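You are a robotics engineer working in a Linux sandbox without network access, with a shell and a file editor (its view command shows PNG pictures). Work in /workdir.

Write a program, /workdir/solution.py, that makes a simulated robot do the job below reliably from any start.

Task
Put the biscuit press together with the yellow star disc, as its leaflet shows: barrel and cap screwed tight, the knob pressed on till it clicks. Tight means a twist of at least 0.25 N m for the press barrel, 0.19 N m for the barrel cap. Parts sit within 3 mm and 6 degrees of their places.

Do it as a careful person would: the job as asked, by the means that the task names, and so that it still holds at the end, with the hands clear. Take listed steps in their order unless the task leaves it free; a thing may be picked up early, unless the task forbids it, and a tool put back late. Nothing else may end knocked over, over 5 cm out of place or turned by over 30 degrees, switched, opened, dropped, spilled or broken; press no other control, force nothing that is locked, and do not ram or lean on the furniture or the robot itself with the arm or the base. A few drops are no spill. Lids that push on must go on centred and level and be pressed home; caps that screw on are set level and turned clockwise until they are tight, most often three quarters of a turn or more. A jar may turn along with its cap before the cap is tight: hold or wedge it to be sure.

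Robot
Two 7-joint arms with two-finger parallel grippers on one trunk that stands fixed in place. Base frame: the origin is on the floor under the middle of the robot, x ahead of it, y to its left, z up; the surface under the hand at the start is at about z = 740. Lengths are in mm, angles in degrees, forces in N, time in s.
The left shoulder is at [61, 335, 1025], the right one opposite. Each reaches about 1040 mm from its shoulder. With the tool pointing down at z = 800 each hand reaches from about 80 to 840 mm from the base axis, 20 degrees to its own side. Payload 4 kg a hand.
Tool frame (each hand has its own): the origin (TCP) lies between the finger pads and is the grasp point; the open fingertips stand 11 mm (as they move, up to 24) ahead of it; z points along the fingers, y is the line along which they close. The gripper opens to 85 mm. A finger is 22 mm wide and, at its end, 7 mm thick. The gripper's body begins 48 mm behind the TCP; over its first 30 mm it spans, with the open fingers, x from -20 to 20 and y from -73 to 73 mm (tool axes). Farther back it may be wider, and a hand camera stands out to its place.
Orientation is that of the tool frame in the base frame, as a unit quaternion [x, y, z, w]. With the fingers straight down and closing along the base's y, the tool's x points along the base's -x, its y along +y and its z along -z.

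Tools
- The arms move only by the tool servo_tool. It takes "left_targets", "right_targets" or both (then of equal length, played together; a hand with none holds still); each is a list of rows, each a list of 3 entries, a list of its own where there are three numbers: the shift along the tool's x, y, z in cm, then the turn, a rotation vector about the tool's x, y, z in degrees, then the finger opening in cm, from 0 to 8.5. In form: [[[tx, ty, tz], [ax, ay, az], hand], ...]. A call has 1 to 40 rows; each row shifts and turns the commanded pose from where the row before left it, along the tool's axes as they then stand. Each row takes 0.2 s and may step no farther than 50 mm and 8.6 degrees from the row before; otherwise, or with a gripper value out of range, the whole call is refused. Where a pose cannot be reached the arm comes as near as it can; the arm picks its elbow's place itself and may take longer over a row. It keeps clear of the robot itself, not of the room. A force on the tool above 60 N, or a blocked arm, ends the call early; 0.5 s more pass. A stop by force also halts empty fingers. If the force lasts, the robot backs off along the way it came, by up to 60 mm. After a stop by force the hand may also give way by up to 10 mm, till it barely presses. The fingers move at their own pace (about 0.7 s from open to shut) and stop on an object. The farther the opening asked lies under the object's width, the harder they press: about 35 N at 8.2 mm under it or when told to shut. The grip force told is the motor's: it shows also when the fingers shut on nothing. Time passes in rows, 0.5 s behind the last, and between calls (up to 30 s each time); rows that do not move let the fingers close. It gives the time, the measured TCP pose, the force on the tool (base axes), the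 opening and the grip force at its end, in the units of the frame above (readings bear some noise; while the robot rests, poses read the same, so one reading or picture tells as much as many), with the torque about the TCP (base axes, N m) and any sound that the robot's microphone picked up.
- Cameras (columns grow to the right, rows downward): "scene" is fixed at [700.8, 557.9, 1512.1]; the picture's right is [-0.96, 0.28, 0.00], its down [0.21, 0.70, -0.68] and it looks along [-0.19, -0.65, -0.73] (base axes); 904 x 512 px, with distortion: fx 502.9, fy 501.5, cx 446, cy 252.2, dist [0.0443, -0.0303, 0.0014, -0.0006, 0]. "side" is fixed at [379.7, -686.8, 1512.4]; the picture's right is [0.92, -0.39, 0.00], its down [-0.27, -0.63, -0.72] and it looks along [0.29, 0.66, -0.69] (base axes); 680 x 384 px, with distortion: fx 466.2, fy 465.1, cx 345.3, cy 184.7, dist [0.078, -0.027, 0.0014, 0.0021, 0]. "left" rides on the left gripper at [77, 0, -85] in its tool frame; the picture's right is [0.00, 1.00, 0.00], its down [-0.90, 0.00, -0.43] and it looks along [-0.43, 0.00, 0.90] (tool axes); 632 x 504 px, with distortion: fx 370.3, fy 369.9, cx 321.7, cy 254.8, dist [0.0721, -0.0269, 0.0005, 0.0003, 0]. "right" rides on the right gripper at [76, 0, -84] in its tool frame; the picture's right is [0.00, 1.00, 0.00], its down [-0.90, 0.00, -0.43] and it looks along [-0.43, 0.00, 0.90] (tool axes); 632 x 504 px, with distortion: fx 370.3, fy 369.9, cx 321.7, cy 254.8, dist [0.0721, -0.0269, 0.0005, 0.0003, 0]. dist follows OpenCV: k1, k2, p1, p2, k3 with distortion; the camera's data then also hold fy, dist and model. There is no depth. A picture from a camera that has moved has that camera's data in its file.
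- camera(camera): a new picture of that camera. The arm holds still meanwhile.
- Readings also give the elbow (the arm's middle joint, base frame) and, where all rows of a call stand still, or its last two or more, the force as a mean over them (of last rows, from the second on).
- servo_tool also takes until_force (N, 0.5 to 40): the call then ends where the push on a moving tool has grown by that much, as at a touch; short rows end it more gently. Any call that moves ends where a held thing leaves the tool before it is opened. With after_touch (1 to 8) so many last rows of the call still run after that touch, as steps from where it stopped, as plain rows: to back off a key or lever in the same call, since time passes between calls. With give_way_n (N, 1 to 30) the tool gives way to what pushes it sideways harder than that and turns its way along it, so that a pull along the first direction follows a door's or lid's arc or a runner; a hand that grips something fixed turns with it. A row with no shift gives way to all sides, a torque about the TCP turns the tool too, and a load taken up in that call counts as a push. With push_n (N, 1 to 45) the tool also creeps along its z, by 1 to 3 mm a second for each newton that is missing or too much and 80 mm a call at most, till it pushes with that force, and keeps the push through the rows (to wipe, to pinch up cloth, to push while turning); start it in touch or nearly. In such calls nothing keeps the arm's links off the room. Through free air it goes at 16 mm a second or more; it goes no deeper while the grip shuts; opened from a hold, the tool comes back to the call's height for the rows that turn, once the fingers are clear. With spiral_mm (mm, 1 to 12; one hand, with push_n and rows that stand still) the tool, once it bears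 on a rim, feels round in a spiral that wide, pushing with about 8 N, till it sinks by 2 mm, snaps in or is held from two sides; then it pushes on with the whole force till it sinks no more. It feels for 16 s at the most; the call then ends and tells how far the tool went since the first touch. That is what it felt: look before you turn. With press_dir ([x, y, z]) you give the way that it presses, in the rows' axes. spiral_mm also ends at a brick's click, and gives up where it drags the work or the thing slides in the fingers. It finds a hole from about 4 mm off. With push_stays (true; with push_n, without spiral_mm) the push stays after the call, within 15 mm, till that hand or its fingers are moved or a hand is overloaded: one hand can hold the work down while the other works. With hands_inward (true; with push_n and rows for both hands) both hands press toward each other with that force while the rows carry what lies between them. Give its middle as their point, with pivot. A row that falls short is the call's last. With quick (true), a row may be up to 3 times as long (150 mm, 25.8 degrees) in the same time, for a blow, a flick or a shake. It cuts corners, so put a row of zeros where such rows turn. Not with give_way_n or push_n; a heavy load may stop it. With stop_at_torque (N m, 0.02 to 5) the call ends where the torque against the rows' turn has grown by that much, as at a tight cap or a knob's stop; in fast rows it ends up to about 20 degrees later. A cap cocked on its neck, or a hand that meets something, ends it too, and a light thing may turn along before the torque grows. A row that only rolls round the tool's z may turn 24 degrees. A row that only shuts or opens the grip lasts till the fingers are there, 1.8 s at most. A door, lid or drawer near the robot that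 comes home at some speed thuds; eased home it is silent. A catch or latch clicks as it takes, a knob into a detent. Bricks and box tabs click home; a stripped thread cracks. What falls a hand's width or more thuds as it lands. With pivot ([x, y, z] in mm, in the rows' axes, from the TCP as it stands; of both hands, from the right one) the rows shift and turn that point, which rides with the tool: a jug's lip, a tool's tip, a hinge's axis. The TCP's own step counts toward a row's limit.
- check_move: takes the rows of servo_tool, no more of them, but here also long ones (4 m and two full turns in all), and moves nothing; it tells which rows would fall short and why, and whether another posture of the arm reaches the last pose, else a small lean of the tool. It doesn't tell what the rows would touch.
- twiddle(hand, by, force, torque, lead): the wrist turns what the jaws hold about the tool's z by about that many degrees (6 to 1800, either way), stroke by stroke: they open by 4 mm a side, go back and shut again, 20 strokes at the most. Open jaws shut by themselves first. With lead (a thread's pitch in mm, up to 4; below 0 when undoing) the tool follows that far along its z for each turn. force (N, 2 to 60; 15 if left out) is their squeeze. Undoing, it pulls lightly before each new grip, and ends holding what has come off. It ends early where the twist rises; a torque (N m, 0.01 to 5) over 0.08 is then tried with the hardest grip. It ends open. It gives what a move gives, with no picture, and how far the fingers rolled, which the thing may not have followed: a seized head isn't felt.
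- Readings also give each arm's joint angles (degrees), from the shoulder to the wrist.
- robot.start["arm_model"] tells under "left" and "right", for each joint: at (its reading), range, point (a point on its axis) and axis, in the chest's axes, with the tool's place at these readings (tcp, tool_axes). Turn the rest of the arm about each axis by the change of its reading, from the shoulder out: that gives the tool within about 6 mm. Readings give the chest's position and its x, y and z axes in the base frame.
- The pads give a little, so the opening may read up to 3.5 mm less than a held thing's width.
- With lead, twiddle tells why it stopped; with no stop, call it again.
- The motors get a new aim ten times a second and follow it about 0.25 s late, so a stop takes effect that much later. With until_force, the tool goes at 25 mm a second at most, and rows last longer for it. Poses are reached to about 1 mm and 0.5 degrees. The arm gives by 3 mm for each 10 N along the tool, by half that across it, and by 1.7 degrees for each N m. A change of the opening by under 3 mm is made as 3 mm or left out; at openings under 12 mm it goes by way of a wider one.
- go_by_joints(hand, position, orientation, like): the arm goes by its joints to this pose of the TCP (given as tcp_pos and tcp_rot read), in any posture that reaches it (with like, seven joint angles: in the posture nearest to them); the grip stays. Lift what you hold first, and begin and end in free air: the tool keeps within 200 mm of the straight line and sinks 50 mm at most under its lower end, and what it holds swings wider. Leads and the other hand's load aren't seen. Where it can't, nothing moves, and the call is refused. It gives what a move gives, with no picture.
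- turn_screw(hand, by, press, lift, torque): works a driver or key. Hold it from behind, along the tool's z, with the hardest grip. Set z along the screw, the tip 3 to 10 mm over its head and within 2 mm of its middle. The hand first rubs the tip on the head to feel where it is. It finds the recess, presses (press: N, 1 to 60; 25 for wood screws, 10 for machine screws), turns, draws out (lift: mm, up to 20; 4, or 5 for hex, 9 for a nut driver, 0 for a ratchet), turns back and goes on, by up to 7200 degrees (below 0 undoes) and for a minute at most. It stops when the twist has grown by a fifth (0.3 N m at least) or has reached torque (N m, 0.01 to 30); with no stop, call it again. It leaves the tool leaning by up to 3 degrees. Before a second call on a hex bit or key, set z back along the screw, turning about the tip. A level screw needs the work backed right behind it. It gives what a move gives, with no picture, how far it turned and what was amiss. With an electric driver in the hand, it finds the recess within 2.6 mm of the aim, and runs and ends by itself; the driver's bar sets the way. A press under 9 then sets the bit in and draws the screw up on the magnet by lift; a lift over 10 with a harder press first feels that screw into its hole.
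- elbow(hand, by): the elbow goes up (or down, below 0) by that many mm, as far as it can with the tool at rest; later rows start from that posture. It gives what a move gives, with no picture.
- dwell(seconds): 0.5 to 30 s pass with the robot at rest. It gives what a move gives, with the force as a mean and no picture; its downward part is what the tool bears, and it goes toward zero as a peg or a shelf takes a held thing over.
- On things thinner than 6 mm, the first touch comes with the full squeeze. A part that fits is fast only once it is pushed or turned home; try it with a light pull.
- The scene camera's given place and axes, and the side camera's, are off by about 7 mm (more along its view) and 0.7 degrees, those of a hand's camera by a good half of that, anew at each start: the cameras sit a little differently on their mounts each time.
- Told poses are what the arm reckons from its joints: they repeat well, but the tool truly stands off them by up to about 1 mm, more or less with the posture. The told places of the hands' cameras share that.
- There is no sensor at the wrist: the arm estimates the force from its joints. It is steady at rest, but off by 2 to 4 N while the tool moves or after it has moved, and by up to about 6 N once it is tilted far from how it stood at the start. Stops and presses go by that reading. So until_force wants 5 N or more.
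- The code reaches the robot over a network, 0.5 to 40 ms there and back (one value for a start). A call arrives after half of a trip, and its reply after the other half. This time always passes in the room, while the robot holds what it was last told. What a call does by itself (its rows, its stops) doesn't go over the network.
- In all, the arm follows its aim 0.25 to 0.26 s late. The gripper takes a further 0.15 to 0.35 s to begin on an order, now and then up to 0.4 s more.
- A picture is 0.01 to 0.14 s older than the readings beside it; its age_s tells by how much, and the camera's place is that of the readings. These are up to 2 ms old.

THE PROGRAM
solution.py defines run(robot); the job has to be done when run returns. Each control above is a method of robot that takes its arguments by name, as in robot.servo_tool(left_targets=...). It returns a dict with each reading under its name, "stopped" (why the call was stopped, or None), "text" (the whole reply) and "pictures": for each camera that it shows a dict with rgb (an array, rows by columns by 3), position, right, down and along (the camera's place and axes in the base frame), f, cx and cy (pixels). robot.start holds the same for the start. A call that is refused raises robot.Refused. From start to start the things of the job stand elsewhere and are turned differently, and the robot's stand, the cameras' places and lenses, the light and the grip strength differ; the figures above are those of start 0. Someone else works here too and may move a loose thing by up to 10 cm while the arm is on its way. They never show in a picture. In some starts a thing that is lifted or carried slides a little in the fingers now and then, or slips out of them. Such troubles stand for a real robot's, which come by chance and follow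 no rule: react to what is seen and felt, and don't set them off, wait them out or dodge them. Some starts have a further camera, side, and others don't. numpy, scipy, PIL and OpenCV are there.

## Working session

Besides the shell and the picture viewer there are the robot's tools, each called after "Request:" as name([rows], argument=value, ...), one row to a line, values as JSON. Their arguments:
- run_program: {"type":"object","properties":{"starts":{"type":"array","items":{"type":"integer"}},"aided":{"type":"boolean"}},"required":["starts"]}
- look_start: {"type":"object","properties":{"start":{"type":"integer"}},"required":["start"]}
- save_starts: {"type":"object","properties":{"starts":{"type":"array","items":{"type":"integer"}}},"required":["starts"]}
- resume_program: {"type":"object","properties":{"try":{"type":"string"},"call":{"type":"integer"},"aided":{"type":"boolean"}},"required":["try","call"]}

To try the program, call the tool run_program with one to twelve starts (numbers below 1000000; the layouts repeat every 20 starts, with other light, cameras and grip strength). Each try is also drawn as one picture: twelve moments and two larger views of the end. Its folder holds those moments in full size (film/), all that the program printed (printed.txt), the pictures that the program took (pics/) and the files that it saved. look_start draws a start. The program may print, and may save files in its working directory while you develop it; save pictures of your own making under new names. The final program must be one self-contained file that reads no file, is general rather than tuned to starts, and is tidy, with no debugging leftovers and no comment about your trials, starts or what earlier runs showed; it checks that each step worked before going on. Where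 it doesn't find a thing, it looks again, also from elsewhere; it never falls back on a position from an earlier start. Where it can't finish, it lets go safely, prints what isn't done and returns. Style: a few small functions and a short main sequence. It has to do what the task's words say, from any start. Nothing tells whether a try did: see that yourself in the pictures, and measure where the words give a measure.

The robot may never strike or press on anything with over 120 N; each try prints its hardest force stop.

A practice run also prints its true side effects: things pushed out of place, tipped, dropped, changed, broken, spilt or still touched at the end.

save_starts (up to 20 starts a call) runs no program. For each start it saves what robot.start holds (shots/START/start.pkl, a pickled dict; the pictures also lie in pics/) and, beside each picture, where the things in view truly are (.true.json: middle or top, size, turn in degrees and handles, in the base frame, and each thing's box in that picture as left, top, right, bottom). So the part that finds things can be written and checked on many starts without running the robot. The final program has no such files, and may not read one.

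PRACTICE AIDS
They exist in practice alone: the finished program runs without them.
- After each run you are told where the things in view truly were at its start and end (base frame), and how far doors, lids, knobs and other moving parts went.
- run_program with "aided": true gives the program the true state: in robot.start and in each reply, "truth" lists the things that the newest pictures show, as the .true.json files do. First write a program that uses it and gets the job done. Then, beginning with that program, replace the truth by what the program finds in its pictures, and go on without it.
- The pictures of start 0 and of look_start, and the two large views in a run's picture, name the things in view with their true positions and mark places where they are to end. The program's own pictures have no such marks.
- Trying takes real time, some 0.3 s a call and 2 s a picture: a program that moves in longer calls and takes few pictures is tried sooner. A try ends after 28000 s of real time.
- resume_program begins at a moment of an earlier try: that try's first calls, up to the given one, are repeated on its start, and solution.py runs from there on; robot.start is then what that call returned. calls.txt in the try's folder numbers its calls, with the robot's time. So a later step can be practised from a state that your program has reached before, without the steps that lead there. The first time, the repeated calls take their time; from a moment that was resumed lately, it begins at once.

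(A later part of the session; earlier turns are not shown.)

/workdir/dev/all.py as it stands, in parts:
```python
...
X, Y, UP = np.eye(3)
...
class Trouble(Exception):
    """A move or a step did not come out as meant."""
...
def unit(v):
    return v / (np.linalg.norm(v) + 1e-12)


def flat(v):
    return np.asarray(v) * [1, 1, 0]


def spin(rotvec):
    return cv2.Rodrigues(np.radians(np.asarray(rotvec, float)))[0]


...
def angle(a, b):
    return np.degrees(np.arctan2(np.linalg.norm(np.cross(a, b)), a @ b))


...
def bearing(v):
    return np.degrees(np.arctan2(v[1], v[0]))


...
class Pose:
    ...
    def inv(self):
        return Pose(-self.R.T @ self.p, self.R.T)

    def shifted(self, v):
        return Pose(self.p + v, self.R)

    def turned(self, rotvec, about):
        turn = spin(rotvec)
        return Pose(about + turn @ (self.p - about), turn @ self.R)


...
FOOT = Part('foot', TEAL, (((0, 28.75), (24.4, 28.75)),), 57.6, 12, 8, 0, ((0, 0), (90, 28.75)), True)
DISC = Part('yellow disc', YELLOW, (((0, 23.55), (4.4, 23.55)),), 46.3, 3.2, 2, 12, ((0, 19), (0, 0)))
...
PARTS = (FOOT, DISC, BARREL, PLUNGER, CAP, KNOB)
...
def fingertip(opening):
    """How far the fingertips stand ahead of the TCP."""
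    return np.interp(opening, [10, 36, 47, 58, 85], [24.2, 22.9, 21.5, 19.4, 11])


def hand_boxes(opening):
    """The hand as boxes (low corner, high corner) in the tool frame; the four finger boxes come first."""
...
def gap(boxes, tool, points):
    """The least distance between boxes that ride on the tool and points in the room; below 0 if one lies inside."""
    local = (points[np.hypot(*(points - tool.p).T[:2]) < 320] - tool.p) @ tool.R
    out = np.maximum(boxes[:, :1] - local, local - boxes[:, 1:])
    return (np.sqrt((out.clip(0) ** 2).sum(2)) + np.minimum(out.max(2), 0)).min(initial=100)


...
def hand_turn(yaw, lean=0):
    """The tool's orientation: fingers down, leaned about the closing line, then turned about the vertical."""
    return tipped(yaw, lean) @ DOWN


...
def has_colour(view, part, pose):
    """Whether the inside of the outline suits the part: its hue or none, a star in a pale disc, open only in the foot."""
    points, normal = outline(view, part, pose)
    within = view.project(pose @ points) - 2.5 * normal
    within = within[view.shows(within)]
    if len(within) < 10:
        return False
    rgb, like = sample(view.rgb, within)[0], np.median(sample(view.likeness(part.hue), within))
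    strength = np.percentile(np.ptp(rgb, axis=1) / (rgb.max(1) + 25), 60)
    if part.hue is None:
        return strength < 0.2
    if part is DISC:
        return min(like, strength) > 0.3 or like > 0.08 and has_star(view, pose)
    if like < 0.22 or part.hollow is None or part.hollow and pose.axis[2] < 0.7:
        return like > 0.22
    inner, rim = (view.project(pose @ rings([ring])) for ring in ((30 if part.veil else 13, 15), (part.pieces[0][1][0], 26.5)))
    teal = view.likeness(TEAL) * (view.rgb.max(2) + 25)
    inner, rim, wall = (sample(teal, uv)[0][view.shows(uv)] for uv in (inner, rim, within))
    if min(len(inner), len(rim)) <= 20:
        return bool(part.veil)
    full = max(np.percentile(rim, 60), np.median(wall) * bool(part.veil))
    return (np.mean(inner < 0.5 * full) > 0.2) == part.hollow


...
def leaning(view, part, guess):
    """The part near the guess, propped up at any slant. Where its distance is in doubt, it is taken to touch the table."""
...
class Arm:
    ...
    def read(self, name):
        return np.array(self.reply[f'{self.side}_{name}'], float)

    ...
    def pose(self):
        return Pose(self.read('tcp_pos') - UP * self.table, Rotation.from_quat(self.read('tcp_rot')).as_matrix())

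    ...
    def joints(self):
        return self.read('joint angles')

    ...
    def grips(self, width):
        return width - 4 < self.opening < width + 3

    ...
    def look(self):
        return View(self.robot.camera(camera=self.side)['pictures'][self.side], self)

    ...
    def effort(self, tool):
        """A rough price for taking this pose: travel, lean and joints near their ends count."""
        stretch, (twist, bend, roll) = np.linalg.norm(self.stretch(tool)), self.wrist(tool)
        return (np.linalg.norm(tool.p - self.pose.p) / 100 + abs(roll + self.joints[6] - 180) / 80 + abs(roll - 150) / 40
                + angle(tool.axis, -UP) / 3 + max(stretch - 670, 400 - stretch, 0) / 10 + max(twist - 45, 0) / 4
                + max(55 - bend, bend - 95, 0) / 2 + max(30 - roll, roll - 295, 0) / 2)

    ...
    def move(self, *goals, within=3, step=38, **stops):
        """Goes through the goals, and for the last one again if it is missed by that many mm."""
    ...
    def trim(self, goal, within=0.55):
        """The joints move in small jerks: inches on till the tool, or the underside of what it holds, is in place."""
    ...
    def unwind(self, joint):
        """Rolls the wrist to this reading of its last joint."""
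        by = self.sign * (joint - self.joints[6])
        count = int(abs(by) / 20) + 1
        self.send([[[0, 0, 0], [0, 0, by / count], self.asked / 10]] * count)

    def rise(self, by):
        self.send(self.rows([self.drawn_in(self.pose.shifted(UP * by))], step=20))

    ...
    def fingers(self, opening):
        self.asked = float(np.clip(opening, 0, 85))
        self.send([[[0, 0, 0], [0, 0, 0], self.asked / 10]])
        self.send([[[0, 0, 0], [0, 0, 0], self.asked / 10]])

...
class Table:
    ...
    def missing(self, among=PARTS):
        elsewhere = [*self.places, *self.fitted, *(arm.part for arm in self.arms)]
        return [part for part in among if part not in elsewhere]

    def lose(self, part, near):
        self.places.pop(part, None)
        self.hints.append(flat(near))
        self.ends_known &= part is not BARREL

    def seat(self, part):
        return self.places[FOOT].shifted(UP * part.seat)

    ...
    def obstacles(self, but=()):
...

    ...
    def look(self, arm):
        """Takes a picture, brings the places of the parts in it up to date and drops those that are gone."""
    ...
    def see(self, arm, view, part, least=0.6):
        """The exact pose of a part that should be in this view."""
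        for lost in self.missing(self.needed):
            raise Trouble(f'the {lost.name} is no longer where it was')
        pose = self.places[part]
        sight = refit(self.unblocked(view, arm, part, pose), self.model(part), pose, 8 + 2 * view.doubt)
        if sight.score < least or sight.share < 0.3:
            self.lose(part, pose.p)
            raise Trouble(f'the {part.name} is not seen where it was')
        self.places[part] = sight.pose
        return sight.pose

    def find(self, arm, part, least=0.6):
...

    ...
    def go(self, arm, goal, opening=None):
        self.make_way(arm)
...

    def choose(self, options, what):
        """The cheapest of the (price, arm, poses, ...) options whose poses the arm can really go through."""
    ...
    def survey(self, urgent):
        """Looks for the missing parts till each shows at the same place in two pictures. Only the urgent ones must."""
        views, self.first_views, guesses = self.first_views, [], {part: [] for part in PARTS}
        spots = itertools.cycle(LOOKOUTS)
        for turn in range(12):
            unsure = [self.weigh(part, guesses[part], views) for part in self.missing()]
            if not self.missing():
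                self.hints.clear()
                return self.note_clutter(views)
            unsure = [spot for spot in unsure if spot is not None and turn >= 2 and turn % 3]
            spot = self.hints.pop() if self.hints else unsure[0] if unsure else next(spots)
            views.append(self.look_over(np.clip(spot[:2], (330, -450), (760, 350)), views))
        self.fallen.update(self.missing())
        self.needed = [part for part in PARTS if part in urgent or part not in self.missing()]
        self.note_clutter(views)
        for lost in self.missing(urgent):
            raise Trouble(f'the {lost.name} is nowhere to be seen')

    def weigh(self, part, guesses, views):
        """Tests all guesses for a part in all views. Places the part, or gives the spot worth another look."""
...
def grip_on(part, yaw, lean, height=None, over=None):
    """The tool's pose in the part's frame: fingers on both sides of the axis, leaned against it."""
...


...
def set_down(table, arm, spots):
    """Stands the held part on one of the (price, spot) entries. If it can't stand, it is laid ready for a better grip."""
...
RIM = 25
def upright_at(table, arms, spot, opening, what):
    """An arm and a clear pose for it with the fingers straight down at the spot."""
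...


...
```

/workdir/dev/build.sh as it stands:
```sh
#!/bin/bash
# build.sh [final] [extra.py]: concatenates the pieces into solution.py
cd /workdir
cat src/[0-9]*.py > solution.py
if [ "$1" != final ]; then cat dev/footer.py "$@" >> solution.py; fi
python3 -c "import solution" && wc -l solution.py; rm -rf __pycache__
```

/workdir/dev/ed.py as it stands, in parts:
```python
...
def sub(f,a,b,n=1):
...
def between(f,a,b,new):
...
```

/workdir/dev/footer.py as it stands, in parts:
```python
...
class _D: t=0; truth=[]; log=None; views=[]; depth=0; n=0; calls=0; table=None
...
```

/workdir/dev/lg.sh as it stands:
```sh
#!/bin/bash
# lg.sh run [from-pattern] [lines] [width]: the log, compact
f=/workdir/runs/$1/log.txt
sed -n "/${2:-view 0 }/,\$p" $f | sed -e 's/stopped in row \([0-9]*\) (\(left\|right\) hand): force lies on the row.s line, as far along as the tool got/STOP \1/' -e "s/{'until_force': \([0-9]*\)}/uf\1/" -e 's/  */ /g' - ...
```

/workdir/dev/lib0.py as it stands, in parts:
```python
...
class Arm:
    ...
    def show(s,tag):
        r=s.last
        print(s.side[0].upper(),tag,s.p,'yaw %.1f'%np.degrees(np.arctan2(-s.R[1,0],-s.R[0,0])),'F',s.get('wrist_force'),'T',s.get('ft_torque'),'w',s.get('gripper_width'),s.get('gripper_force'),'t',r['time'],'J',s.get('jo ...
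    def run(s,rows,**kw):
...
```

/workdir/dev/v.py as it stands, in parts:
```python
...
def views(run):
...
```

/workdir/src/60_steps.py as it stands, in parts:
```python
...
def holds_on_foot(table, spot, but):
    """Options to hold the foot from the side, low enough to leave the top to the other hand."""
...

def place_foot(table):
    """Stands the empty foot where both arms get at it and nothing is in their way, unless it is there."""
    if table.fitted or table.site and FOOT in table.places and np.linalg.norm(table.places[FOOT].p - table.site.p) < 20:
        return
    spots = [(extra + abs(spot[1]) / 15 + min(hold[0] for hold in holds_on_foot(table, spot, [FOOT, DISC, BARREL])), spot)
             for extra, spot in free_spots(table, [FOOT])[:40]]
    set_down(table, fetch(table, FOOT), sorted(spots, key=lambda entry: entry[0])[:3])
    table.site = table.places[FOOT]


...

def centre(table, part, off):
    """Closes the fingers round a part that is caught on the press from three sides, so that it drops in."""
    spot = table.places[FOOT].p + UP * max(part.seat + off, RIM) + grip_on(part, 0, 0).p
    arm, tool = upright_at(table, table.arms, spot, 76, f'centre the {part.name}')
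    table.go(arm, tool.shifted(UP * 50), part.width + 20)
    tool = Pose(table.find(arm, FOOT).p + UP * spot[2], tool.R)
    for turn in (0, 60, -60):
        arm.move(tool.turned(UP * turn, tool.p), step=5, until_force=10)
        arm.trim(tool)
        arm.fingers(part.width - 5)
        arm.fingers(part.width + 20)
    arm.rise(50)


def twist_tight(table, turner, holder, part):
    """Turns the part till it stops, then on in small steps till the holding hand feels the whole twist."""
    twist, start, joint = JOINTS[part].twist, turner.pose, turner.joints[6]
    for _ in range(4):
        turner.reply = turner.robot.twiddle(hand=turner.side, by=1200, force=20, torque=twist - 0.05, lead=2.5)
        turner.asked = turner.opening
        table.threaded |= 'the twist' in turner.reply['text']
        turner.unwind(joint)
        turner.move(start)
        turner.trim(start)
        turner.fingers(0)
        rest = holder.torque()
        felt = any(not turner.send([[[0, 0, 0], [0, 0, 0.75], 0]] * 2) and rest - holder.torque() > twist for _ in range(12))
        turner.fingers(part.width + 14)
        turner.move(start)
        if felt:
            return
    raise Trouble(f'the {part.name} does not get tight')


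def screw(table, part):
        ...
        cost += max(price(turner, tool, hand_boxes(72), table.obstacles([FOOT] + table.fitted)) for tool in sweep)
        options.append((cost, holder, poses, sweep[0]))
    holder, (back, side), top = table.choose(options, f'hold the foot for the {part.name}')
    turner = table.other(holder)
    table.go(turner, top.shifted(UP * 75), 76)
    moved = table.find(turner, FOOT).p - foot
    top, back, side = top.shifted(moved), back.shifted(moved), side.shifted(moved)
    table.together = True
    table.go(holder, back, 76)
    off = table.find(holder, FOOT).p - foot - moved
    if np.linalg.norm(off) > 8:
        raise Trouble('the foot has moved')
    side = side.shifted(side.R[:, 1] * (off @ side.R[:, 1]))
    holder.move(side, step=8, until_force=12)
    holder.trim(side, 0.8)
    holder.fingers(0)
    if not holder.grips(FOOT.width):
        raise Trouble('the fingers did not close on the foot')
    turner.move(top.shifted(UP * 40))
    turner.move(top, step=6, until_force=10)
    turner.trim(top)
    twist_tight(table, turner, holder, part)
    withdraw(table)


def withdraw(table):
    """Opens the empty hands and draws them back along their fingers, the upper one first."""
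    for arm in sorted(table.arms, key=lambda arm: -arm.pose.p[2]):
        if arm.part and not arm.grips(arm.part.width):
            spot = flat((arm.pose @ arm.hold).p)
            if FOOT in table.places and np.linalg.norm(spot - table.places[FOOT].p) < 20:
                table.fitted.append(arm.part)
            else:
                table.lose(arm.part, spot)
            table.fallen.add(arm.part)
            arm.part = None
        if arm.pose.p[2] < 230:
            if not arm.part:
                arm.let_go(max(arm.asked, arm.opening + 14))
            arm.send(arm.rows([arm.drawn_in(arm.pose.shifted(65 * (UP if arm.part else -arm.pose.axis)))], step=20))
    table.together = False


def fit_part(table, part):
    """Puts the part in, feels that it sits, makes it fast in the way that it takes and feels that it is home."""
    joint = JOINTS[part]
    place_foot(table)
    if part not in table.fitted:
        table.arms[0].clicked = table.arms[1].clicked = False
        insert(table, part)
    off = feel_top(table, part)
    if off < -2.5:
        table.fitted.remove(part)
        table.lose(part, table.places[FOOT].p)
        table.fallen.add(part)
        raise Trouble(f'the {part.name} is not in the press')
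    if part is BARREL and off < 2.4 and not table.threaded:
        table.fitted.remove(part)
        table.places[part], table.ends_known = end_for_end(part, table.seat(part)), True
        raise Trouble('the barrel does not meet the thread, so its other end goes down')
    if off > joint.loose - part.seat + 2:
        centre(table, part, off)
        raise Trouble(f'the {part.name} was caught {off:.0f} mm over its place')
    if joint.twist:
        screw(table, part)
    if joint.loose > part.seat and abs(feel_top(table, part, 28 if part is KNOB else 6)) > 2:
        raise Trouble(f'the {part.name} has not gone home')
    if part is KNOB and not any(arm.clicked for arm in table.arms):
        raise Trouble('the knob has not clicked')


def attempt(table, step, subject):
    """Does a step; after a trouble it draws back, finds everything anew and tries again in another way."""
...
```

```bash
cd /workdir/dev; export OMP_NUM_THREADS=1; cat > mkstate.py <<'E'
"""mkstate.py RUN CALL [RUN CALL ...]: writes exp_state.py, which lets run() go on from these calls."""
import sys,pickle,numpy as np
S={}
for run,call in zip(sys.argv[1::2],map(int,sys.argv[2::2])):
    V=[e for e in pickle.load(open(f'/workdir/runs/{run}/views.pkl','rb')) if e['call']<=call]
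    t=float([l for l in open(f'/workdir/runs/{run}/calls.txt') if l.split()[0]==str(call)][0].split()[1])
    L=lambda x:[np.array(a).tolist() for a in x]
    arms={s:[dict(table=float(e['table']),error=L(e['error']),mount=L(e['mount'])) for e in V if e['side']==s][-1] for s in('left','right')}
    S[t]=dict(arms=arms,places={k:L(q) for k,q in V[-1]['places'].items()},fitted=V[-1]['fitted'])
open('exp_state.py','w').write('_S=%r\n'%S+'''
def _resumed(robot):
    s=_S[min(_S,key=lambda t:abs(t-robot.start['time']))]; by={p.name:p for p in PARTS}; P=lambda q:Pose(q[0],np.array(q[1]))
    pic=dict(rgb=np.zeros((504,632,3),np.uint8)+9,right=X,down=Y,along=UP,position=[0,0,0],f=370,cx=316,cy=252)
    robot.start=dict(robot.start,pictures=dict(left=pic,right=pic))
    table=Table(robot); table.first_views=[]
    for arm in table.arms:
        a=s['arms'][arm.side]; arm.table=a['table']; arm.camera_error=P(a['error']); arm.mount=P(a['mount']); arm.camera_doubt=0; arm.asked=arm.opening
    table.places={by[k]:P(q) for k,q in s['places'].items()}; table.fitted=[by[k] for k in s['fitted']]; table.site=table.places[FOOT]
    return table
def _truth(arm):
    arm.look(); print([(t['name'][:6],t['centre'],t['tilt'],t['yaw']) for t in _D.truth if t['name'] in('yellow star disc','biscuit press foot')])
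''')
E
python3 mkstate.py 049_start163 142 049_start167 197
cat > exp_a.py <<'E'
def _run(robot):
    table=_resumed(robot)
    spot=table.places[FOOT].p+UP*RIM+grip_on(DISC,0,0).p
    arm,tool=upright_at(table,table.arms,spot,76,'x')
    table.go(arm,tool.shifted(UP*50),70)
    foot=table.find(arm,FOOT).p
    view=arm.look()
    s=leaning(view,DISC,Pose(foot+UP*18)); print(s.pose.p-foot,s.pose.axis,angle(s.pose.axis,UP),s.score,s.share); _truth(arm)
    low=unit(flat(s.pose.axis))
    yaw=min((bearing(low)+90,bearing(low)-90),key=lambda y:arm.effort(Pose(tool.p,hand_turn(y))))
    R=spin(np.cross(UP,low)*10)@hand_turn(yaw)
    tip=foot+UP*(25.6-25*np.sin(np.radians(10)))
    tool=Pose(tip-R[:,2]*fingertip(54),R)
    print('tips',tool@[0,27,fingertip(54)]-foot,tool@[0,-27,fingertip(54)]-foot,low)
    arm.move(tool.shifted(UP*40)); arm.move(tool,step=5,until_force=10); arm.trim(tool)
    for w in (53,50,46):
        arm.fingers(w); print(w,arm.opening,arm.read('gripper_force')); _truth(arm)
        arm.fingers(70); _truth(arm)
    arm.rise(40); _truth(arm)
E
cd ..; dev/build.sh dev/exp_state.py dev/exp_a.py
```

```text
1540 solution.py
```

Request:
resume_program(try="049_start163", call=142, aided=true)

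```text
start 163: the program ran to its end; ended at 260 s after 27 calls; force stops 0; side effects: none; picture: runs/050_start163/film.png
truly, at the start (base frame, mm): biscuit press foot middle [668.0, -209.0, 752.0], turned 10.0 degrees; yellow star disc middle [599.0, -376.0, 761.0], turned 71.0 degrees; press plunger middle [671.0, -125.0, 813.0], turned 48.0 degrees; press barrel middle [637.0, 103.0, 763.0], turned -17.0 degrees; barrel cap middle [756.0, -211.0, 750.0], turned 110.0 degrees; plunger knob middle [519.0, -75.0, 754.0], turned 37.0 degrees; pink flower disc middle [526.0, -350.0, 761.0], turned 71.0 degrees; disc rest middle [599.0, -376.0, 749.0], turned 161.0 degrees; green clover disc middle [673.0, -402.0, 761.0], turned 71.0 degrees; pressing block middle [580.0, 285.0, 752.0], turned 90.0 degrees; pressing block middle [670.0, 285.0, 752.0], turned 90.0 degrees
truly, at the end (base frame, mm): biscuit press foot middle [410.0, 13.0, 752.0], turned 94.0 degrees; yellow star disc middle [409.0, 9.0, 761.0], turned 51.0 degrees; press plunger middle [671.0, -125.0, 813.0], turned 48.0 degrees; press barrel middle [637.0, 103.0, 763.0], turned -17.0 degrees; barrel cap middle [756.0, -211.0, 750.0], turned 110.0 degrees; plunger knob middle [519.0, -75.0, 754.0], turned 37.0 degrees; pink flower disc middle [526.0, -350.0, 761.0], turned 71.0 degrees; pressing block middle [580.0, 285.0, 752.0], turned 90.0 degrees; disc rest middle [599.0, -376.0, 749.0], turned 161.0 degrees; green clover disc middle [673.0, -402.0, 761.0], turned 71.0 degrees; pressing block middle [670.0, 285.0, 752.0], turned 90.0 degrees; strainer plate middle [590.0, 390.0, 748.0], turned 90.0 degrees; thrust collar middle [755.0, 285.0, 744.0], turned 90.0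 degrees
[-2.2 -2.6 14.8] [0.1 0.4 0.9] 27.621353305919335 0.8634615384615384 1.0
[('biscui', [412.0, 19.0, 752.0], 0, 95.0), ('yellow', [412.0, 16.0, 760.0], 29, 59.0)]
tips [ -6.8 -25.7  25.9] [ 6.8 25.7 16.6] [0.3 1.  0. ]
53 54.4 1.8
[('biscui', [412.0, 17.0, 753.0], 0, 95.0), ('yellow', [411.0, 14.0, 760.0], 30, 58.0)]
[('biscui', [412.0, 17.0, 752.0], 0, 95.0), ('yellow', [411.0, 14.0, 760.0], 29, 58.0)]
50 50.6 0.3
[('biscui', [411.0, 15.0, 752.0], 0, 94.0), ('yellow', [410.0, 13.0, 762.0], 49, 51.0)]
[('biscui', [411.0, 15.0, 752.0], 0, 94.0), ('yellow', [410.0, 11.0, 761.0], 39, 54.0)]
46 46.4 0.0
[('biscui', [410.0, 13.0, 752.0], 0, 94.0), ('yellow', [410.0, 12.0, 763.0], 60, 41.0)]
[('biscui', [410.0, 13.0, 752.0], 0, 94.0), ('yellow', [409.0, 9.0, 761.0], 42, 51.0)]
[('biscui', [410.0, 13.0, 752.0], 0, 94.0), ('yellow', [409.0, 9.0, 761.0], 42, 51.0)]
t=260 calls=27 views=12 cpu=1
```

Request:
resume_program(try="049_start167", call=197, aided=true)

```text
start 167: the program ran to its end; ended at 329 s after 35 calls; force stops 0; side effects: none; picture: runs/051_start167/film.png
truly, at the start (base frame, mm): biscuit press foot middle [646.0, 32.0, 752.0], turned -57.0 degrees; yellow star disc middle [575.0, -251.0, 761.0], turned 55.0 degrees; press plunger middle [736.0, -235.0, 813.0], turned 30.0 degrees; press barrel middle [529.0, -51.0, 763.0], turned -63.0 degrees; barrel cap middle [667.0, -97.0, 750.0], turned 63.0 degrees; plunger knob middle [748.0, 10.0, 754.0], turned -46.0 degrees; pink flower disc middle [512.0, -206.0, 761.0], turned 55.0 degrees; disc rest middle [575.0, -251.0, 749.0], turned 145.0 degrees; green clover disc middle [639.0, -296.0, 761.0], turned 55.0 degrees; pressing block middle [580.0, 335.0, 752.0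], turned 90.0 degrees
truly, at the end (base frame, mm): biscuit press foot middle [550.0, 23.0, 752.0], turned -51.0 degrees; yellow star disc middle [550.0, 23.0, 754.0], turned 137.0 degrees; press plunger middle [736.0, -235.0, 813.0], turned 30.0 degrees; press barrel middle [463.0, -92.0, 764.0], turned 30.0 degrees; barrel cap middle [667.0, -97.0, 750.0], turned 63.0 degrees; plunger knob middle [748.0, 10.0, 754.0], turned -46.0 degrees; pink flower disc middle [512.0, -206.0, 761.0], turned 55.0 degrees; disc rest middle [575.0, -251.0, 749.0], turned 145.0 degrees; strainer plate middle [590.0, 440.0, 748.0], turned 90.0 degrees; pressing block middle [580.0, 335.0, 752.0], turned 90.0 degrees; green clover disc middle [639.0, -296.0, 761.0], turned 55.0 degrees; pressing block middle [670.0, 335.0, 752.0], turned 90.0 degrees; pressing plate middle [710.0, 440.0, 753.0], turned 90.0 degrees; thrust collar middle [755.0, 335.0, 744.0], turned 90.0 degrees; carton leaflet middle [936.0, 130.0, 873.0], turned 90.0 degrees
[ 1.1  1.4 16.2] [-0.2 -0.2  1. ] 17.724400454050773 0.9232142857142857 1.0
[('biscui', [546.0, 21.0, 752.0], 0, -49.0), ('yellow', [548.0, 22.0, 760.0], 18, 139.0)]
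tips [17.5 20.1 25.9] [-17.5 -20.1  16.6] [-0.7 -0.8  0. ]
53 53.2 0.9
[('biscui', [548.0, 22.0, 752.0], 0, -50.0), ('yellow', [549.0, 24.0, 760.0], 18, 138.0)]
[('biscui', [548.0, 22.0, 752.0], 0, -50.0), ('yellow', [549.0, 24.0, 760.0], 18, 138.0)]
50 53.2 8.2
[('biscui', [549.0, 22.0, 753.0], 0, -50.0), ('yellow', [549.0, 24.0, 761.0], 18, 138.0)]
[('biscui', [548.0, 22.0, 752.0], 0, -50.0), ('yellow', [549.0, 24.0, 760.0], 18, 138.0)]
46 50.4 13.4
[('biscui', [550.0, 23.0, 753.0], 0, -51.0), ('yellow', [549.0, 22.0, 761.0], 16, 137.0)]
[('biscui', [550.0, 23.0, 752.0], 0, -51.0), ('yellow', [550.0, 23.0, 754.0], 0, 137.0)]
[('biscui', [550.0, 23.0, 752.0], 0, -51.0), ('yellow', [550.0, 23.0, 754.0], 0, 137.0)]
t=329 calls=35 views=12 cpu=1
```

```bash
cd /workdir/dev; export OMP_NUM_THREADS=1; cp -r ../src /tmp/src_049; python3 - <<'E'
from ed import *
sub(s,'''def place_foot(table):
''','''def hold_foot(table, arm, back, side):
    """Comes at the foot from behind and closes the fingers on it."""
    planned = table.places[FOOT].p
    table.go(arm, back, 76)
    off = table.find(arm, FOOT).p - planned
    if np.linalg.norm(off) > 8:
        raise Trouble('the foot has moved')
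    side = side.shifted(side.R[:, 1] * (off @ side.R[:, 1]))
    arm.move(side, step=8, until_force=12)
    arm.trim(side, 0.8)
    arm.fingers(0)
    if not arm.grips(FOOT.width):
        raise Trouble('the fingers did not close on the foot')


def place_foot(table):
''')
between(s,'''    table.go(holder, back, 76)
''','''    turner.move(top.shifted(UP * 40))
''','''    hold_foot(table, holder, back, side)
''')
sub(s,'''def twist_tight(''','''def tip_out(table):
    """Lifts the foot and rolls it over, so that a disc that is caught aslant in it slides out onto the table."""
    foot, points, options = table.places[FOOT].p, table.obstacles([FOOT, DISC]), []
    for cost, arm, (back, side) in holds_on_foot(table, foot, [FOOT, DISC]):
        up = back.shifted(UP * 25)
        room = min(gap(hand_boxes(FOOT.width), up.turned(up.axis * roll, up.p), points) for roll in range(0, 360, 30))
        options.append((cost + 200 / max(room, 0.5), arm, [back, side, up]))
    arm, (back, side, up) = table.choose(options, 'tip the disc out')
    hold_foot(table, arm, back, side)
    arm.part, arm.hold = FOOT, arm.pose.inv() @ table.places.pop(FOOT)
    table.take_for_fallen(DISC, up.p)
    arm.move(side.shifted(UP * 25), up)
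    joint = arm.joints[6]
    for roll in (170, 130, 170, 0):
        arm.unwind(joint - np.copysign(roll, joint))
    set_down(table, arm, [(0, foot)])


def twist_tight(''')
sub(t,'''    def seat(self, part):
''','''    def take_for_fallen(self, part, near):
        self.fitted = [other for other in self.fitted if other is not part]
        self.fallen.add(part)
        self.lose(part, near)

    def seat(self, part):
''')
sub(s,'''        table.fitted.remove(part)
        table.lose(part, table.places[FOOT].p)
        table.fallen.add(part)
''','''        table.take_for_fallen(part, table.places[FOOT].p)
''')
sub(s,'''            spot = flat((arm.pose @ arm.hold).p)
            if FOOT in table.places and np.linalg.norm(spot - table.places[FOOT].p) < 20:
                table.fitted.append(arm.part)
            else:
                table.lose(arm.part, spot)
            table.fallen.add(arm.part)
''','''            spot = flat((arm.pose @ arm.hold).p)
            if FOOT in table.places and np.linalg.norm(spot - table.places[FOOT].p) < 20:
                table.fitted.append(arm.part)
            else:
                table.take_for_fallen(arm.part, spot)
''')
sub(s,'''        centre(table, part, off)
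''','''        if part is DISC:
            tip_out(table)
        else:
            centre(table, part, off)
''')
sub(s,'''max(part.seat + off, RIM)''','''(part.seat + off)''')
sub(t,'''        for lost in self.missing(urgent):
            raise''','''        for lost in self.missing(urgent):
            if lost in self.hidden:
                pass
            raise''') if 0 else None
E
sed -n '/^def screw/,/^def withdraw/p' ../src/60_steps.py; cat ed.py
cat > exp_a.py <<'E'
def _run(robot):
    table=_resumed(robot)
    attempt(table,fit_part,DISC)
    _truth(table.arms[0])
E
cd ..; dev/build.sh dev/exp_state.py dev/exp_a.py
```

```text
def screw(table, part):
    """One hand holds the foot while the other screws the part tight from above."""
    options, foot = [], table.places[FOOT].p
    height = JOINTS[part].top + (3 if part is BARREL else 7)
    for (cost, holder, poses), flip in itertools.product(holds_on_foot(table, foot, [FOOT] + table.fitted), (45, 225)):
        turner, yaw = table.other(holder), bearing(poses[1].axis) + flip
        sweep = [Pose(foot + UP * height, hand_turn(yaw - by)) for by in (0, 65, 130)]
        cost += max(price(turner, tool, hand_boxes(72), table.obstacles([FOOT] + table.fitted)) for tool in sweep)
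        options.append((cost, holder, poses, sweep[0]))
    holder, (back, side), top = table.choose(options, f'hold the foot for the {part.name}')
    turner = table.other(holder)
    table.go(turner, top.shifted(UP * 75), 76)
    moved = table.find(turner, FOOT).p - foot
    top, back, side = top.shifted(moved), back.shifted(moved), side.shifted(moved)
    table.together = True
    hold_foot(table, holder, back, side)
    turner.move(top.shifted(UP * 40))
    turner.move(top, step=6, until_force=10)
    turner.trim(top)
    twist_tight(table, turner, holder, part)
    withdraw(table)


def withdraw(table):
import os; os.chdir('/workdir')
g='src/10_geometry.py'; v='src/20_vision.py'; a='src/30_arm.py'; t='src/40_table.py'; h='src/50_handling.py'; s='src/60_steps.py'; f='dev/footer.py'
def sub(f,a,b,n=1):
    s=open(f).read(); assert s.count(a)>=1,(f,a); assert n==0 or s.count(a)==1,('many',f,a); open(f,'w').write(s.replace(a,b))
def between(f,a,b,new):
    s=open(f).read(); i=s.index(a); j=s.index(b,i+1) if b else len(s); open(f,'w').write(s[:i]+new+s[j:])
1554 solution.py
```

Request:
resume_program(try="049_start163", call=142, aided=true)

```text
start 163: the program ran to its end; ended at 303 s after 54 calls; force stops 0; side effects: none; picture: runs/052_start163/film.png
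truly, at the start (base frame, mm): biscuit press foot middle [668.0, -209.0, 752.0], turned 10.0 degrees; yellow star disc middle [599.0, -376.0, 761.0], turned 71.0 degrees; press plunger middle [671.0, -125.0, 813.0], turned 48.0 degrees; press barrel middle [637.0, 103.0, 763.0], turned -17.0 degrees; barrel cap middle [756.0, -211.0, 750.0], turned 110.0 degrees; plunger knob middle [519.0, -75.0, 754.0], turned 37.0 degrees; pink flower disc middle [526.0, -350.0, 761.0], turned 71.0 degrees; disc rest middle [599.0, -376.0, 749.0], turned 161.0 degrees; green clover disc middle [673.0, -402.0, 761.0], turned 71.0 degrees; pressing block middle [580.0, 285.0, 752.0], turned 90.0 degrees; pressing block middle [670.0, 285.0, 752.0], turned 90.0 degrees
truly, at the end (base frame, mm): biscuit press foot middle [411.0, 20.0, 752.0], turned 95.0 degrees; yellow star disc middle [494.0, 69.0, 742.0], turned 25.0 degrees; press plunger middle [671.0, -125.0, 813.0], turned 48.0 degrees; press barrel middle [637.0, 103.0, 763.0], turned -17.0 degrees; barrel cap middle [756.0, -211.0, 750.0], turned 110.0 degrees; plunger knob middle [519.0, -75.0, 754.0], turned 37.0 degrees; pink flower disc middle [526.0, -350.0, 761.0], turned 71.0 degrees; strainer plate middle [590.0, 390.0, 748.0], turned 90.0 degrees; disc rest middle [599.0, -376.0, 749.0], turned 161.0 degrees; green clover disc middle [673.0, -402.0, 761.0], turned 71.0 degrees; pressing block middle [580.0, 285.0, 752.0], turned 90.0 degrees; pressing plate middle [710.0, 390.0, 753.0], turned 90.0 degrees; pressing block middle [670.0, 285.0, 752.0], turned 90.0 degrees
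Trouble: the yellow disc was caught 11 mm over its place.
Trouble: 8.51 is not a number from 0 to 8.5.
Trouble: 8.51 is not a number from 0 to 8.5.
Trouble: 8.51 is not a number from 0 to 8.5.
Trouble: 8.51 is not a number from 0 to 8.5.
Trouble: 8.51 is not a number from 0 to 8.5.
Trouble: 8.51 is not a number from 0 to 8.5.
Trouble: 8.51 is not a number from 0 to 8.5.
Trouble: 8.51 is not a number from 0 to 8.5.
Trouble: 8.51 is not a number from 0 to 8.5.
Trouble: 8.51 is not a number from 0 to 8.5.
Trouble: 8.51 is not a number from 0 to 8.5.
Trouble: 8.51 is not a number from 0 to 8.5.
Trouble: 8.51 is not a number from 0 to 8.5.
Trouble: 8.51 is not a number from 0 to 8.5.
Traceback (most recent call last):
  File "solution.py", line 1534, in run
    try: _run(_Robot(robot))
         ~~~~^^^^^^^^^^^^^^^
  File "solution.py", line 1553, in _run
    attempt(table,fit_part,DISC)
    ~~~~~~~^^^^^^^^^^^^^^^^^^^^^
  File "solution.py", line 1419, in attempt
    raise Trouble
<run_path>.Trouble

t=301 calls=40 views=6 cpu=3
```

Request:
resume_program(try="049_start167", call=197, aided=true)

```text
start 167: the program ran to its end; ended at 1309 s after 666 calls; force stops 0; side effects: none; picture: runs/053_start167/film.png
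truly, at the start (base frame, mm): biscuit press foot middle [646.0, 32.0, 752.0], turned -57.0 degrees; yellow star disc middle [575.0, -251.0, 761.0], turned 55.0 degrees; press plunger middle [736.0, -235.0, 813.0], turned 30.0 degrees; press barrel middle [529.0, -51.0, 763.0], turned -63.0 degrees; barrel cap middle [667.0, -97.0, 750.0], turned 63.0 degrees; plunger knob middle [748.0, 10.0, 754.0], turned -46.0 degrees; pink flower disc middle [512.0, -206.0, 761.0], turned 55.0 degrees; disc rest middle [575.0, -251.0, 749.0], turned 145.0 degrees; green clover disc middle [639.0, -296.0, 761.0], turned 55.0 degrees; pressing block middle [580.0, 335.0, 752.0], turned 90.0 degrees
truly, at the end (base frame, mm): biscuit press foot middle [420.0, 81.0, 752.0], turned -44.0 degrees; yellow star disc middle [422.0, 83.0, 760.0], turned 136.0 degrees; press plunger middle [736.0, -235.0, 813.0], turned 30.0 degrees; press barrel middle [463.0, -92.0, 764.0], turned 30.0 degrees; barrel cap middle [667.0, -97.0, 750.0], turned 63.0 degrees; plunger knob middle [748.0, 10.0, 754.0], turned -46.0 degrees; pressing block middle [580.0, 335.0, 752.0], turned 90.0 degrees; pressing block middle [670.0, 335.0, 752.0], turned 90.0 degrees; pink flower disc middle [512.0, -206.0, 761.0], turned 55.0 degrees; green clover disc middle [639.0, -296.0, 761.0], turned 55.0 degrees; thrust collar middle [755.0, 335.0, 744.0], turned 90.0 degrees; disc rest middle [575.0, -251.0, 749.0], turned 145.0 degrees; carton leaflet middle [936.0, 130.0, 873.0], turned 90.0 degrees; strainer plate middle [590.0, 440.0, 748.0], turned 90.0 degrees; pressing plate middle [710.0, 440.0, 753.0], turned 90.0 degrees
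Trouble: the foot slipped out of the fingers.
Trouble: the yellow disc is no longer where it was.
Trouble: the yellow disc is nowhere to be seen.
Trouble: the yellow disc is nowhere to be seen.
Trouble: the yellow disc is nowhere to be seen.
Trouble: the yellow disc is nowhere to be seen.
Trouble: the yellow disc is nowhere to be seen.
Trouble: the yellow disc is nowhere to be seen.
Trouble: the yellow disc is nowhere to be seen.
Trouble: the yellow disc is nowhere to be seen.
Trouble: the yellow disc is nowhere to be seen.
Trouble: the yellow disc is nowhere to be seen.
Trouble: the yellow disc is nowhere to be seen.
Trouble: the yellow disc is nowhere to be seen.
Trouble: the yellow disc is nowhere to be seen.
Traceback (most recent call last):
  File "solution.py", line 1534, in run
    try: _run(_Robot(robot))
         ~~~~^^^^^^^^^^^^^^^
  File "solution.py", line 1553, in _run
    attempt(table,fit_part,DISC)
    ~~~~~~~^^^^^^^^^^^^^^^^^^^^^
  File "solution.py", line 1419, in attempt
    raise Trouble
<run_path>.Trouble

t=1309 calls=666 views=169 cpu=81
```

```bash
cd /workdir/dev; export OMP_NUM_THREADS=1; python3 - <<'E'
from ed import *
sub(t,'''        for lost in self.missing(urgent):
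            raise Trouble''','''        for lost in self.missing(self.needed):
            if self.site and FOOT in self.places and self.places[FOOT].axis[2] > 0.9:
                self.fitted.append(lost)  # it may have fallen into the press, which is felt next
            raise Trouble''')
sub('dev/mkstate.py','arm.asked=arm.opening','arm.asked=min(arm.opening,85)')
E
python3 mkstate.py 049_start163 142 049_start167 197; cd ..; dev/build.sh dev/exp_state.py dev/exp_a.py; dev/lg.sh 052_start163 'feel_top [0-9]' 42 200 | sed 's/ ez [0-9]*//'
```

```text
1556 solution.py
 251.8 c9 = feel_top 11.0
 251.8 c10 = choose tip the disc out price 46 of 10/24
 255.0 c11 . L 12 [447.2 81.7 49. ] yaw 60 lean 65.9 w 76.5 F [-1.3, -2.7, 1.3] J [-32 90 -67 85 13 60 104] 
 257.9 c12 . L elbow 0 {'by': 300} [447.1 81.3 49. ] yaw 60 lean 65.9 w 76.5 F [-1.9, -1.9, 0.1] J [ -8 67 -14 87 -44 73 150] left hand out of reach, approached as far as the arm can: row 1
 257.9 c13 view 3 left
 257.9 c13 = see foot [410.4 17.2 0. ] score 0.82 share 1.00 err [-1.6 -1.8 0.2] true [412.0, 19.0, 752.0] tilt 0 yaw 95.0
 261.6 c14 . L 10 uf12 [416.8 28.7 22.6] yaw 60 lean 65.8 w 76.5 F [1.4, -1.5, 0.9] J [ -4 70 -17 90 -47 65 151] 
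 262.5 c15 . L 2 [416.9 28.8 22.8] yaw 60 lean 65.8 w 76.5 F [1.4, -1.5, 0.9] J [ -4 70 -17 90 -47 65 151] 
 264.4 c16 . L 1 [417.1 28.8 22.9] yaw 60 lean 65.8 w 57.0 F [0.7, -1.1, 0.9] J [ -4 70 -17 90 -47 65 151] 
 265.1 c17 . L 1 [417.1 28.8 22.9] yaw 60 lean 65.8 w 57.0 F [0.8, -1.2, 0.7] J [ -4 70 -17 90 -47 65 151] 
 265.1 c17 = lose LOST yellow disc [447.1 80.7 74.6]
 266.6 c18 . L 5 [447.4 81.6 74.1] yaw 60 lean 66.1 w 57.0 F [0.7, -1.5, 1.7] J [ -8 65 -15 87 -43 75 148] 
 270.1 c19 . L 9 [447. 81.8 73.9] yaw -130 lean 66.2 w 57.0 F [-0.1, -1.2, 0.2] J [ 10 64 18 88 -64 93 -8] 
 271.0 c20 . L 2 [447.1 81.8 74.4] yaw -156 lean 66.3 w 57.0 F [0.9, -0.3, -0.6] J [ -1 63 -2 88 -52 82 10] 
 272.1 c21 . L 2 [447.1 81.6 74. ] yaw -123 lean 66.0 w 57.0 F [-0.1, -1.3, -0.2] J [ 10 64 17 88 -63 93 -15] 
 274.7 c22 . L 9 [447.3 81.7 74.7] yaw 74 lean 66.0 w 57.0 F [1.7, -3.4, -0.3] J [-31 84 -63 86 5 60 94] 
 274.7 c22 > set_down left
 274.7 c23 = choose set the foot down price 38 of 5/18
 277.3 c24 . L 10 [417. 29.4 49.3] yaw 60 lean 66.1 w 57.0 F [0.2, -2.0, 0.2] J [-27 88 -64 91 10 52 104] 
 280.5 c25 . L elbow 0 {'by': 300} [417.1 29.4 49.7] yaw 60 lean 66.0 w 57.0 F [0.8, -2.3, 0.7] J [ 1 65 -9 92 -53 71 154] left hand out of reach, approached as far as the arm can: row 1
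 280.5 c26 view 4 left
 280.5 c26 > measure_hold 
 280.5 c26 = measure_hold foot moved [ 1.2 -0.6 -1.8] (underside [ 1.2 -0.6 -1.8]) turned [0. 0. 0.1] scores 0.82 err [-1.4 -2.5 1.6] true [411.0, 20.0, 779.0] tilt 0 yaw 95.0
 281.6 c27 . L 2 [416.4 28.9 39. ] yaw 60 lean 65.4 w 57.0 F [0.4, -3.0, 0.4] J [ 1 66 -9 92 -52 70 154] 
 284.9 c28 . L 18 uf6 [417. 29.4 23.1] yaw 60 lean 65.5 w 57.0 F [-0.1, -1.1, 2.9] J [ 1 68 -10 91 -52 69 155] STOP 14
 286.2 c29 . L 7 uf6 [417.1 29.5 23. ] yaw 60 lean 65.7 w 57.0 F [-0.2, -1.2, 1.5] J [ 0 69 -10 91 -52 69 155] STOP 4
 287.6 c30 . L 1 [417. 29.5 22.9] yaw 60 lean 65.7 w 82.6 F [-0.1, -1.5, 1.4] J [ 0 69 -10 91 -52 69 155] 
 288.3 c31 . L 1 [417.1 29.5 23. ] yaw 60 lean 65.7 w 82.6 F [-0.1, -1.3, 1.4] J [ 0 69 -10 91 -52 69 155] 
 289.6 c32 . L 4 [416.7 29.5 68.4] yaw 60 lean 65.7 w 82.6 F [-3.0, -0.9, -0.8] J [ 0 63 -11 93 -52 71 152] 
 289.6 c32 TROUBLE in fit_part the yellow disc was caught 11 mm over its place
 289.6 c32 > withdraw 
 290.9 c33 . L 1 [416.6 29.4 68.4] yaw 60 lean 65.7 w 85.1 F [-2.9, -0.7, -0.8] J [ 0 63 -11 93 -52 71 152] 
 291.6 c34 . L 1 [416.6 29.4 68.3] yaw 60 lean 65.7 w 85.1 F [-3.1, -0.8, -0.8] J [ 0 63 -11 93 -52 71 152] 
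 293.1 c35 . L 5 [447.4 80.6 94.7] yaw 60 lean 65.7 w 85.1 F [-0.7, -4.8, -0.4] J [ -4 61 -8 88 -48 79 149] 
 293.1 c35 > survey 
 293.1 c36 = choose look over the table price 4 of 110/110
 296.6 c37 . L 14 [451.7 49.8 299.7] yaw 100 lean 0.3 w 85.1 F [-1.0, -1.6, 0.6] J [46 25 17 77 -7 80 50] 
 296.6 c38 view 5 left
 300.2 c39 . L 13 [439.9 500.6 274.8] yaw 120 lean 0.3 w 85.1 F [0.3, -0.8, -1.0] J [ 2 18 36 94 -11 72 96] 
 301.0 c40 . L elbow 0 {'by': 300} [439.9 500.2 275.1] yaw 120 lean 0.3 w 85.1 F [0.1, -0.6, -1.2] J [ 2 18 36 94 -11 71 96] left hand out of reach, approached as far as the arm can: row 1
 301.0 c40 REFUSED check_move 8.51 is not a number from 0 to 8.5
 301.0 c40 > withdraw 
```

Request:
resume_program(try="049_start163", call=142, aided=true)

```text
start 163: the program ran to its end; ended at 819 s after 399 calls; force stops 0; side effects: none; picture: runs/054_start163/film.png
truly, at the start (base frame, mm): biscuit press foot middle [668.0, -209.0, 752.0], turned 10.0 degrees; yellow star disc middle [599.0, -376.0, 761.0], turned 71.0 degrees; press plunger middle [671.0, -125.0, 813.0], turned 48.0 degrees; press barrel middle [637.0, 103.0, 763.0], turned -17.0 degrees; barrel cap middle [756.0, -211.0, 750.0], turned 110.0 degrees; plunger knob middle [519.0, -75.0, 754.0], turned 37.0 degrees; pink flower disc middle [526.0, -350.0, 761.0], turned 71.0 degrees; disc rest middle [599.0, -376.0, 749.0], turned 161.0 degrees; green clover disc middle [673.0, -402.0, 761.0], turned 71.0 degrees; pressing block middle [580.0, 285.0, 752.0], turned 90.0 degrees; pressing block middle [670.0, 285.0, 752.0], turned 90.0 degrees
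truly, at the end (base frame, mm): biscuit press foot middle [540.0, 22.0, 755.0], turned 130.0 degrees; yellow star disc middle [542.0, -12.0, 742.0], turned -125.0 degrees; press plunger middle [671.0, -125.0, 813.0], turned 48.0 degrees; press barrel middle [637.0, 103.0, 763.0], turned -17.0 degrees; barrel cap middle [756.0, -211.0, 750.0], turned 110.0 degrees; plunger knob middle [519.0, -75.0, 754.0], turned 37.0 degrees; pressing block middle [580.0, 285.0, 752.0], turned 90.0 degrees; pink flower disc middle [526.0, -350.0, 761.0], turned 71.0 degrees; pressing block middle [670.0, 285.0, 752.0], turned 90.0 degrees; disc rest middle [599.0, -376.0, 749.0], turned 161.0 degrees; green clover disc middle [673.0, -402.0, 761.0], turned 71.0 degrees; thrust collar middle [755.0, 285.0, 744.0], turned 90.0 degrees; strainer plate middle [590.0, 390.0, 748.0], turned 90.0 degrees; carton leaflet middle [936.0, 80.0, 873.0], turned 90.0 degrees; pressing plate middle [710.0, 390.0, 753.0], turned 90.0 degrees
Trouble: the yellow disc was caught 11 mm over its place.
Trouble: the foot is no longer where it was.
Trouble: the foot is nowhere to be seen.
Trouble: the left arm was stopped: stopped in row 3 (right hand): the held thing left the tool; the commanded pose is now the measured one.
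Trouble: the yellow disc slipped out of the fingers.
Trouble: the yellow disc was caught 13 mm over its place.
Trouble: the yellow disc is not seen where it was.
Trouble: the yellow disc is not seen where it was.
Trouble: the yellow disc is not seen where it was.
Trouble: the yellow disc is not seen where it was.
Trouble: the fingers did not close on the yellow disc.
Trouble: the fingers did not close on the yellow disc.
Trouble: the yellow disc is not seen where it was.
Trouble: the fingers did not close on the yellow disc.
Trouble: the yellow disc is no longer where it was.
Traceback (most recent call last):
  File "solution.py", line 1536, in run
    try: _run(_Robot(robot))
         ~~~~^^^^^^^^^^^^^^^
  File "solution.py", line 1555, in _run
    attempt(table,fit_part,DISC)
    ~~~~~~~^^^^^^^^^^^^^^^^^^^^^
  File "solution.py", line 1421, in attempt
    raise Trouble
<run_path>.Trouble

t=819 calls=399 views=86 cpu=70
```

Request:
resume_program(try="049_start167", call=197, aided=true)

```text
start 167: the program ran to its end; ended at 426 s after 86 calls; force stops 0; side effects: none; picture: runs/055_start167/film.png
truly, at the start (base frame, mm): biscuit press foot middle [646.0, 32.0, 752.0], turned -57.0 degrees; yellow star disc middle [575.0, -251.0, 761.0], turned 55.0 degrees; press plunger middle [736.0, -235.0, 813.0], turned 30.0 degrees; press barrel middle [529.0, -51.0, 763.0], turned -63.0 degrees; barrel cap middle [667.0, -97.0, 750.0], turned 63.0 degrees; plunger knob middle [748.0, 10.0, 754.0], turned -46.0 degrees; pink flower disc middle [512.0, -206.0, 761.0], turned 55.0 degrees; disc rest middle [575.0, -251.0, 749.0], turned 145.0 degrees; green clover disc middle [639.0, -296.0, 761.0], turned 55.0 degrees; pressing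 block middle [580.0, 335.0, 752.0], turned 90.0 degrees
truly, at the end (base frame, mm): biscuit press foot middle [550.0, 25.0, 752.0], turned -53.0 degrees; yellow star disc middle [550.0, 25.0, 754.0], turned -8.0 degrees; press plunger middle [736.0, -235.0, 813.0], turned 30.0 degrees; press barrel middle [463.0, -92.0, 764.0], turned 30.0 degrees; barrel cap middle [667.0, -97.0, 750.0], turned 63.0 degrees; plunger knob middle [748.0, 10.0, 754.0], turned -46.0 degrees; pink flower disc middle [512.0, -206.0, 761.0], turned 55.0 degrees; disc rest middle [575.0, -251.0, 749.0], turned 145.0 degrees; pressing block middle [580.0, 335.0, 752.0], turned 90.0 degrees; pressing block middle [670.0, 335.0, 752.0], turned 90.0 degrees; green clover disc middle [639.0, -296.0, 761.0], turned 55.0 degrees; thrust collar middle [755.0, 335.0, 744.0], turned 90.0 degrees; carton leaflet middle [936.0, 130.0, 873.0], turned 90.0 degrees; strainer plate middle [590.0, 440.0, 748.0], turned 90.0 degrees
Trouble: the yellow disc was caught 9 mm over its place.
Trouble: the yellow disc does not lie as it did.
[('biscui', [550.0, 25.0, 752.0], 0, -53.0), ('yellow', [550.0, 25.0, 754.0], 180, -8.0)]
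t=426 calls=86 views=14 cpu=8
```

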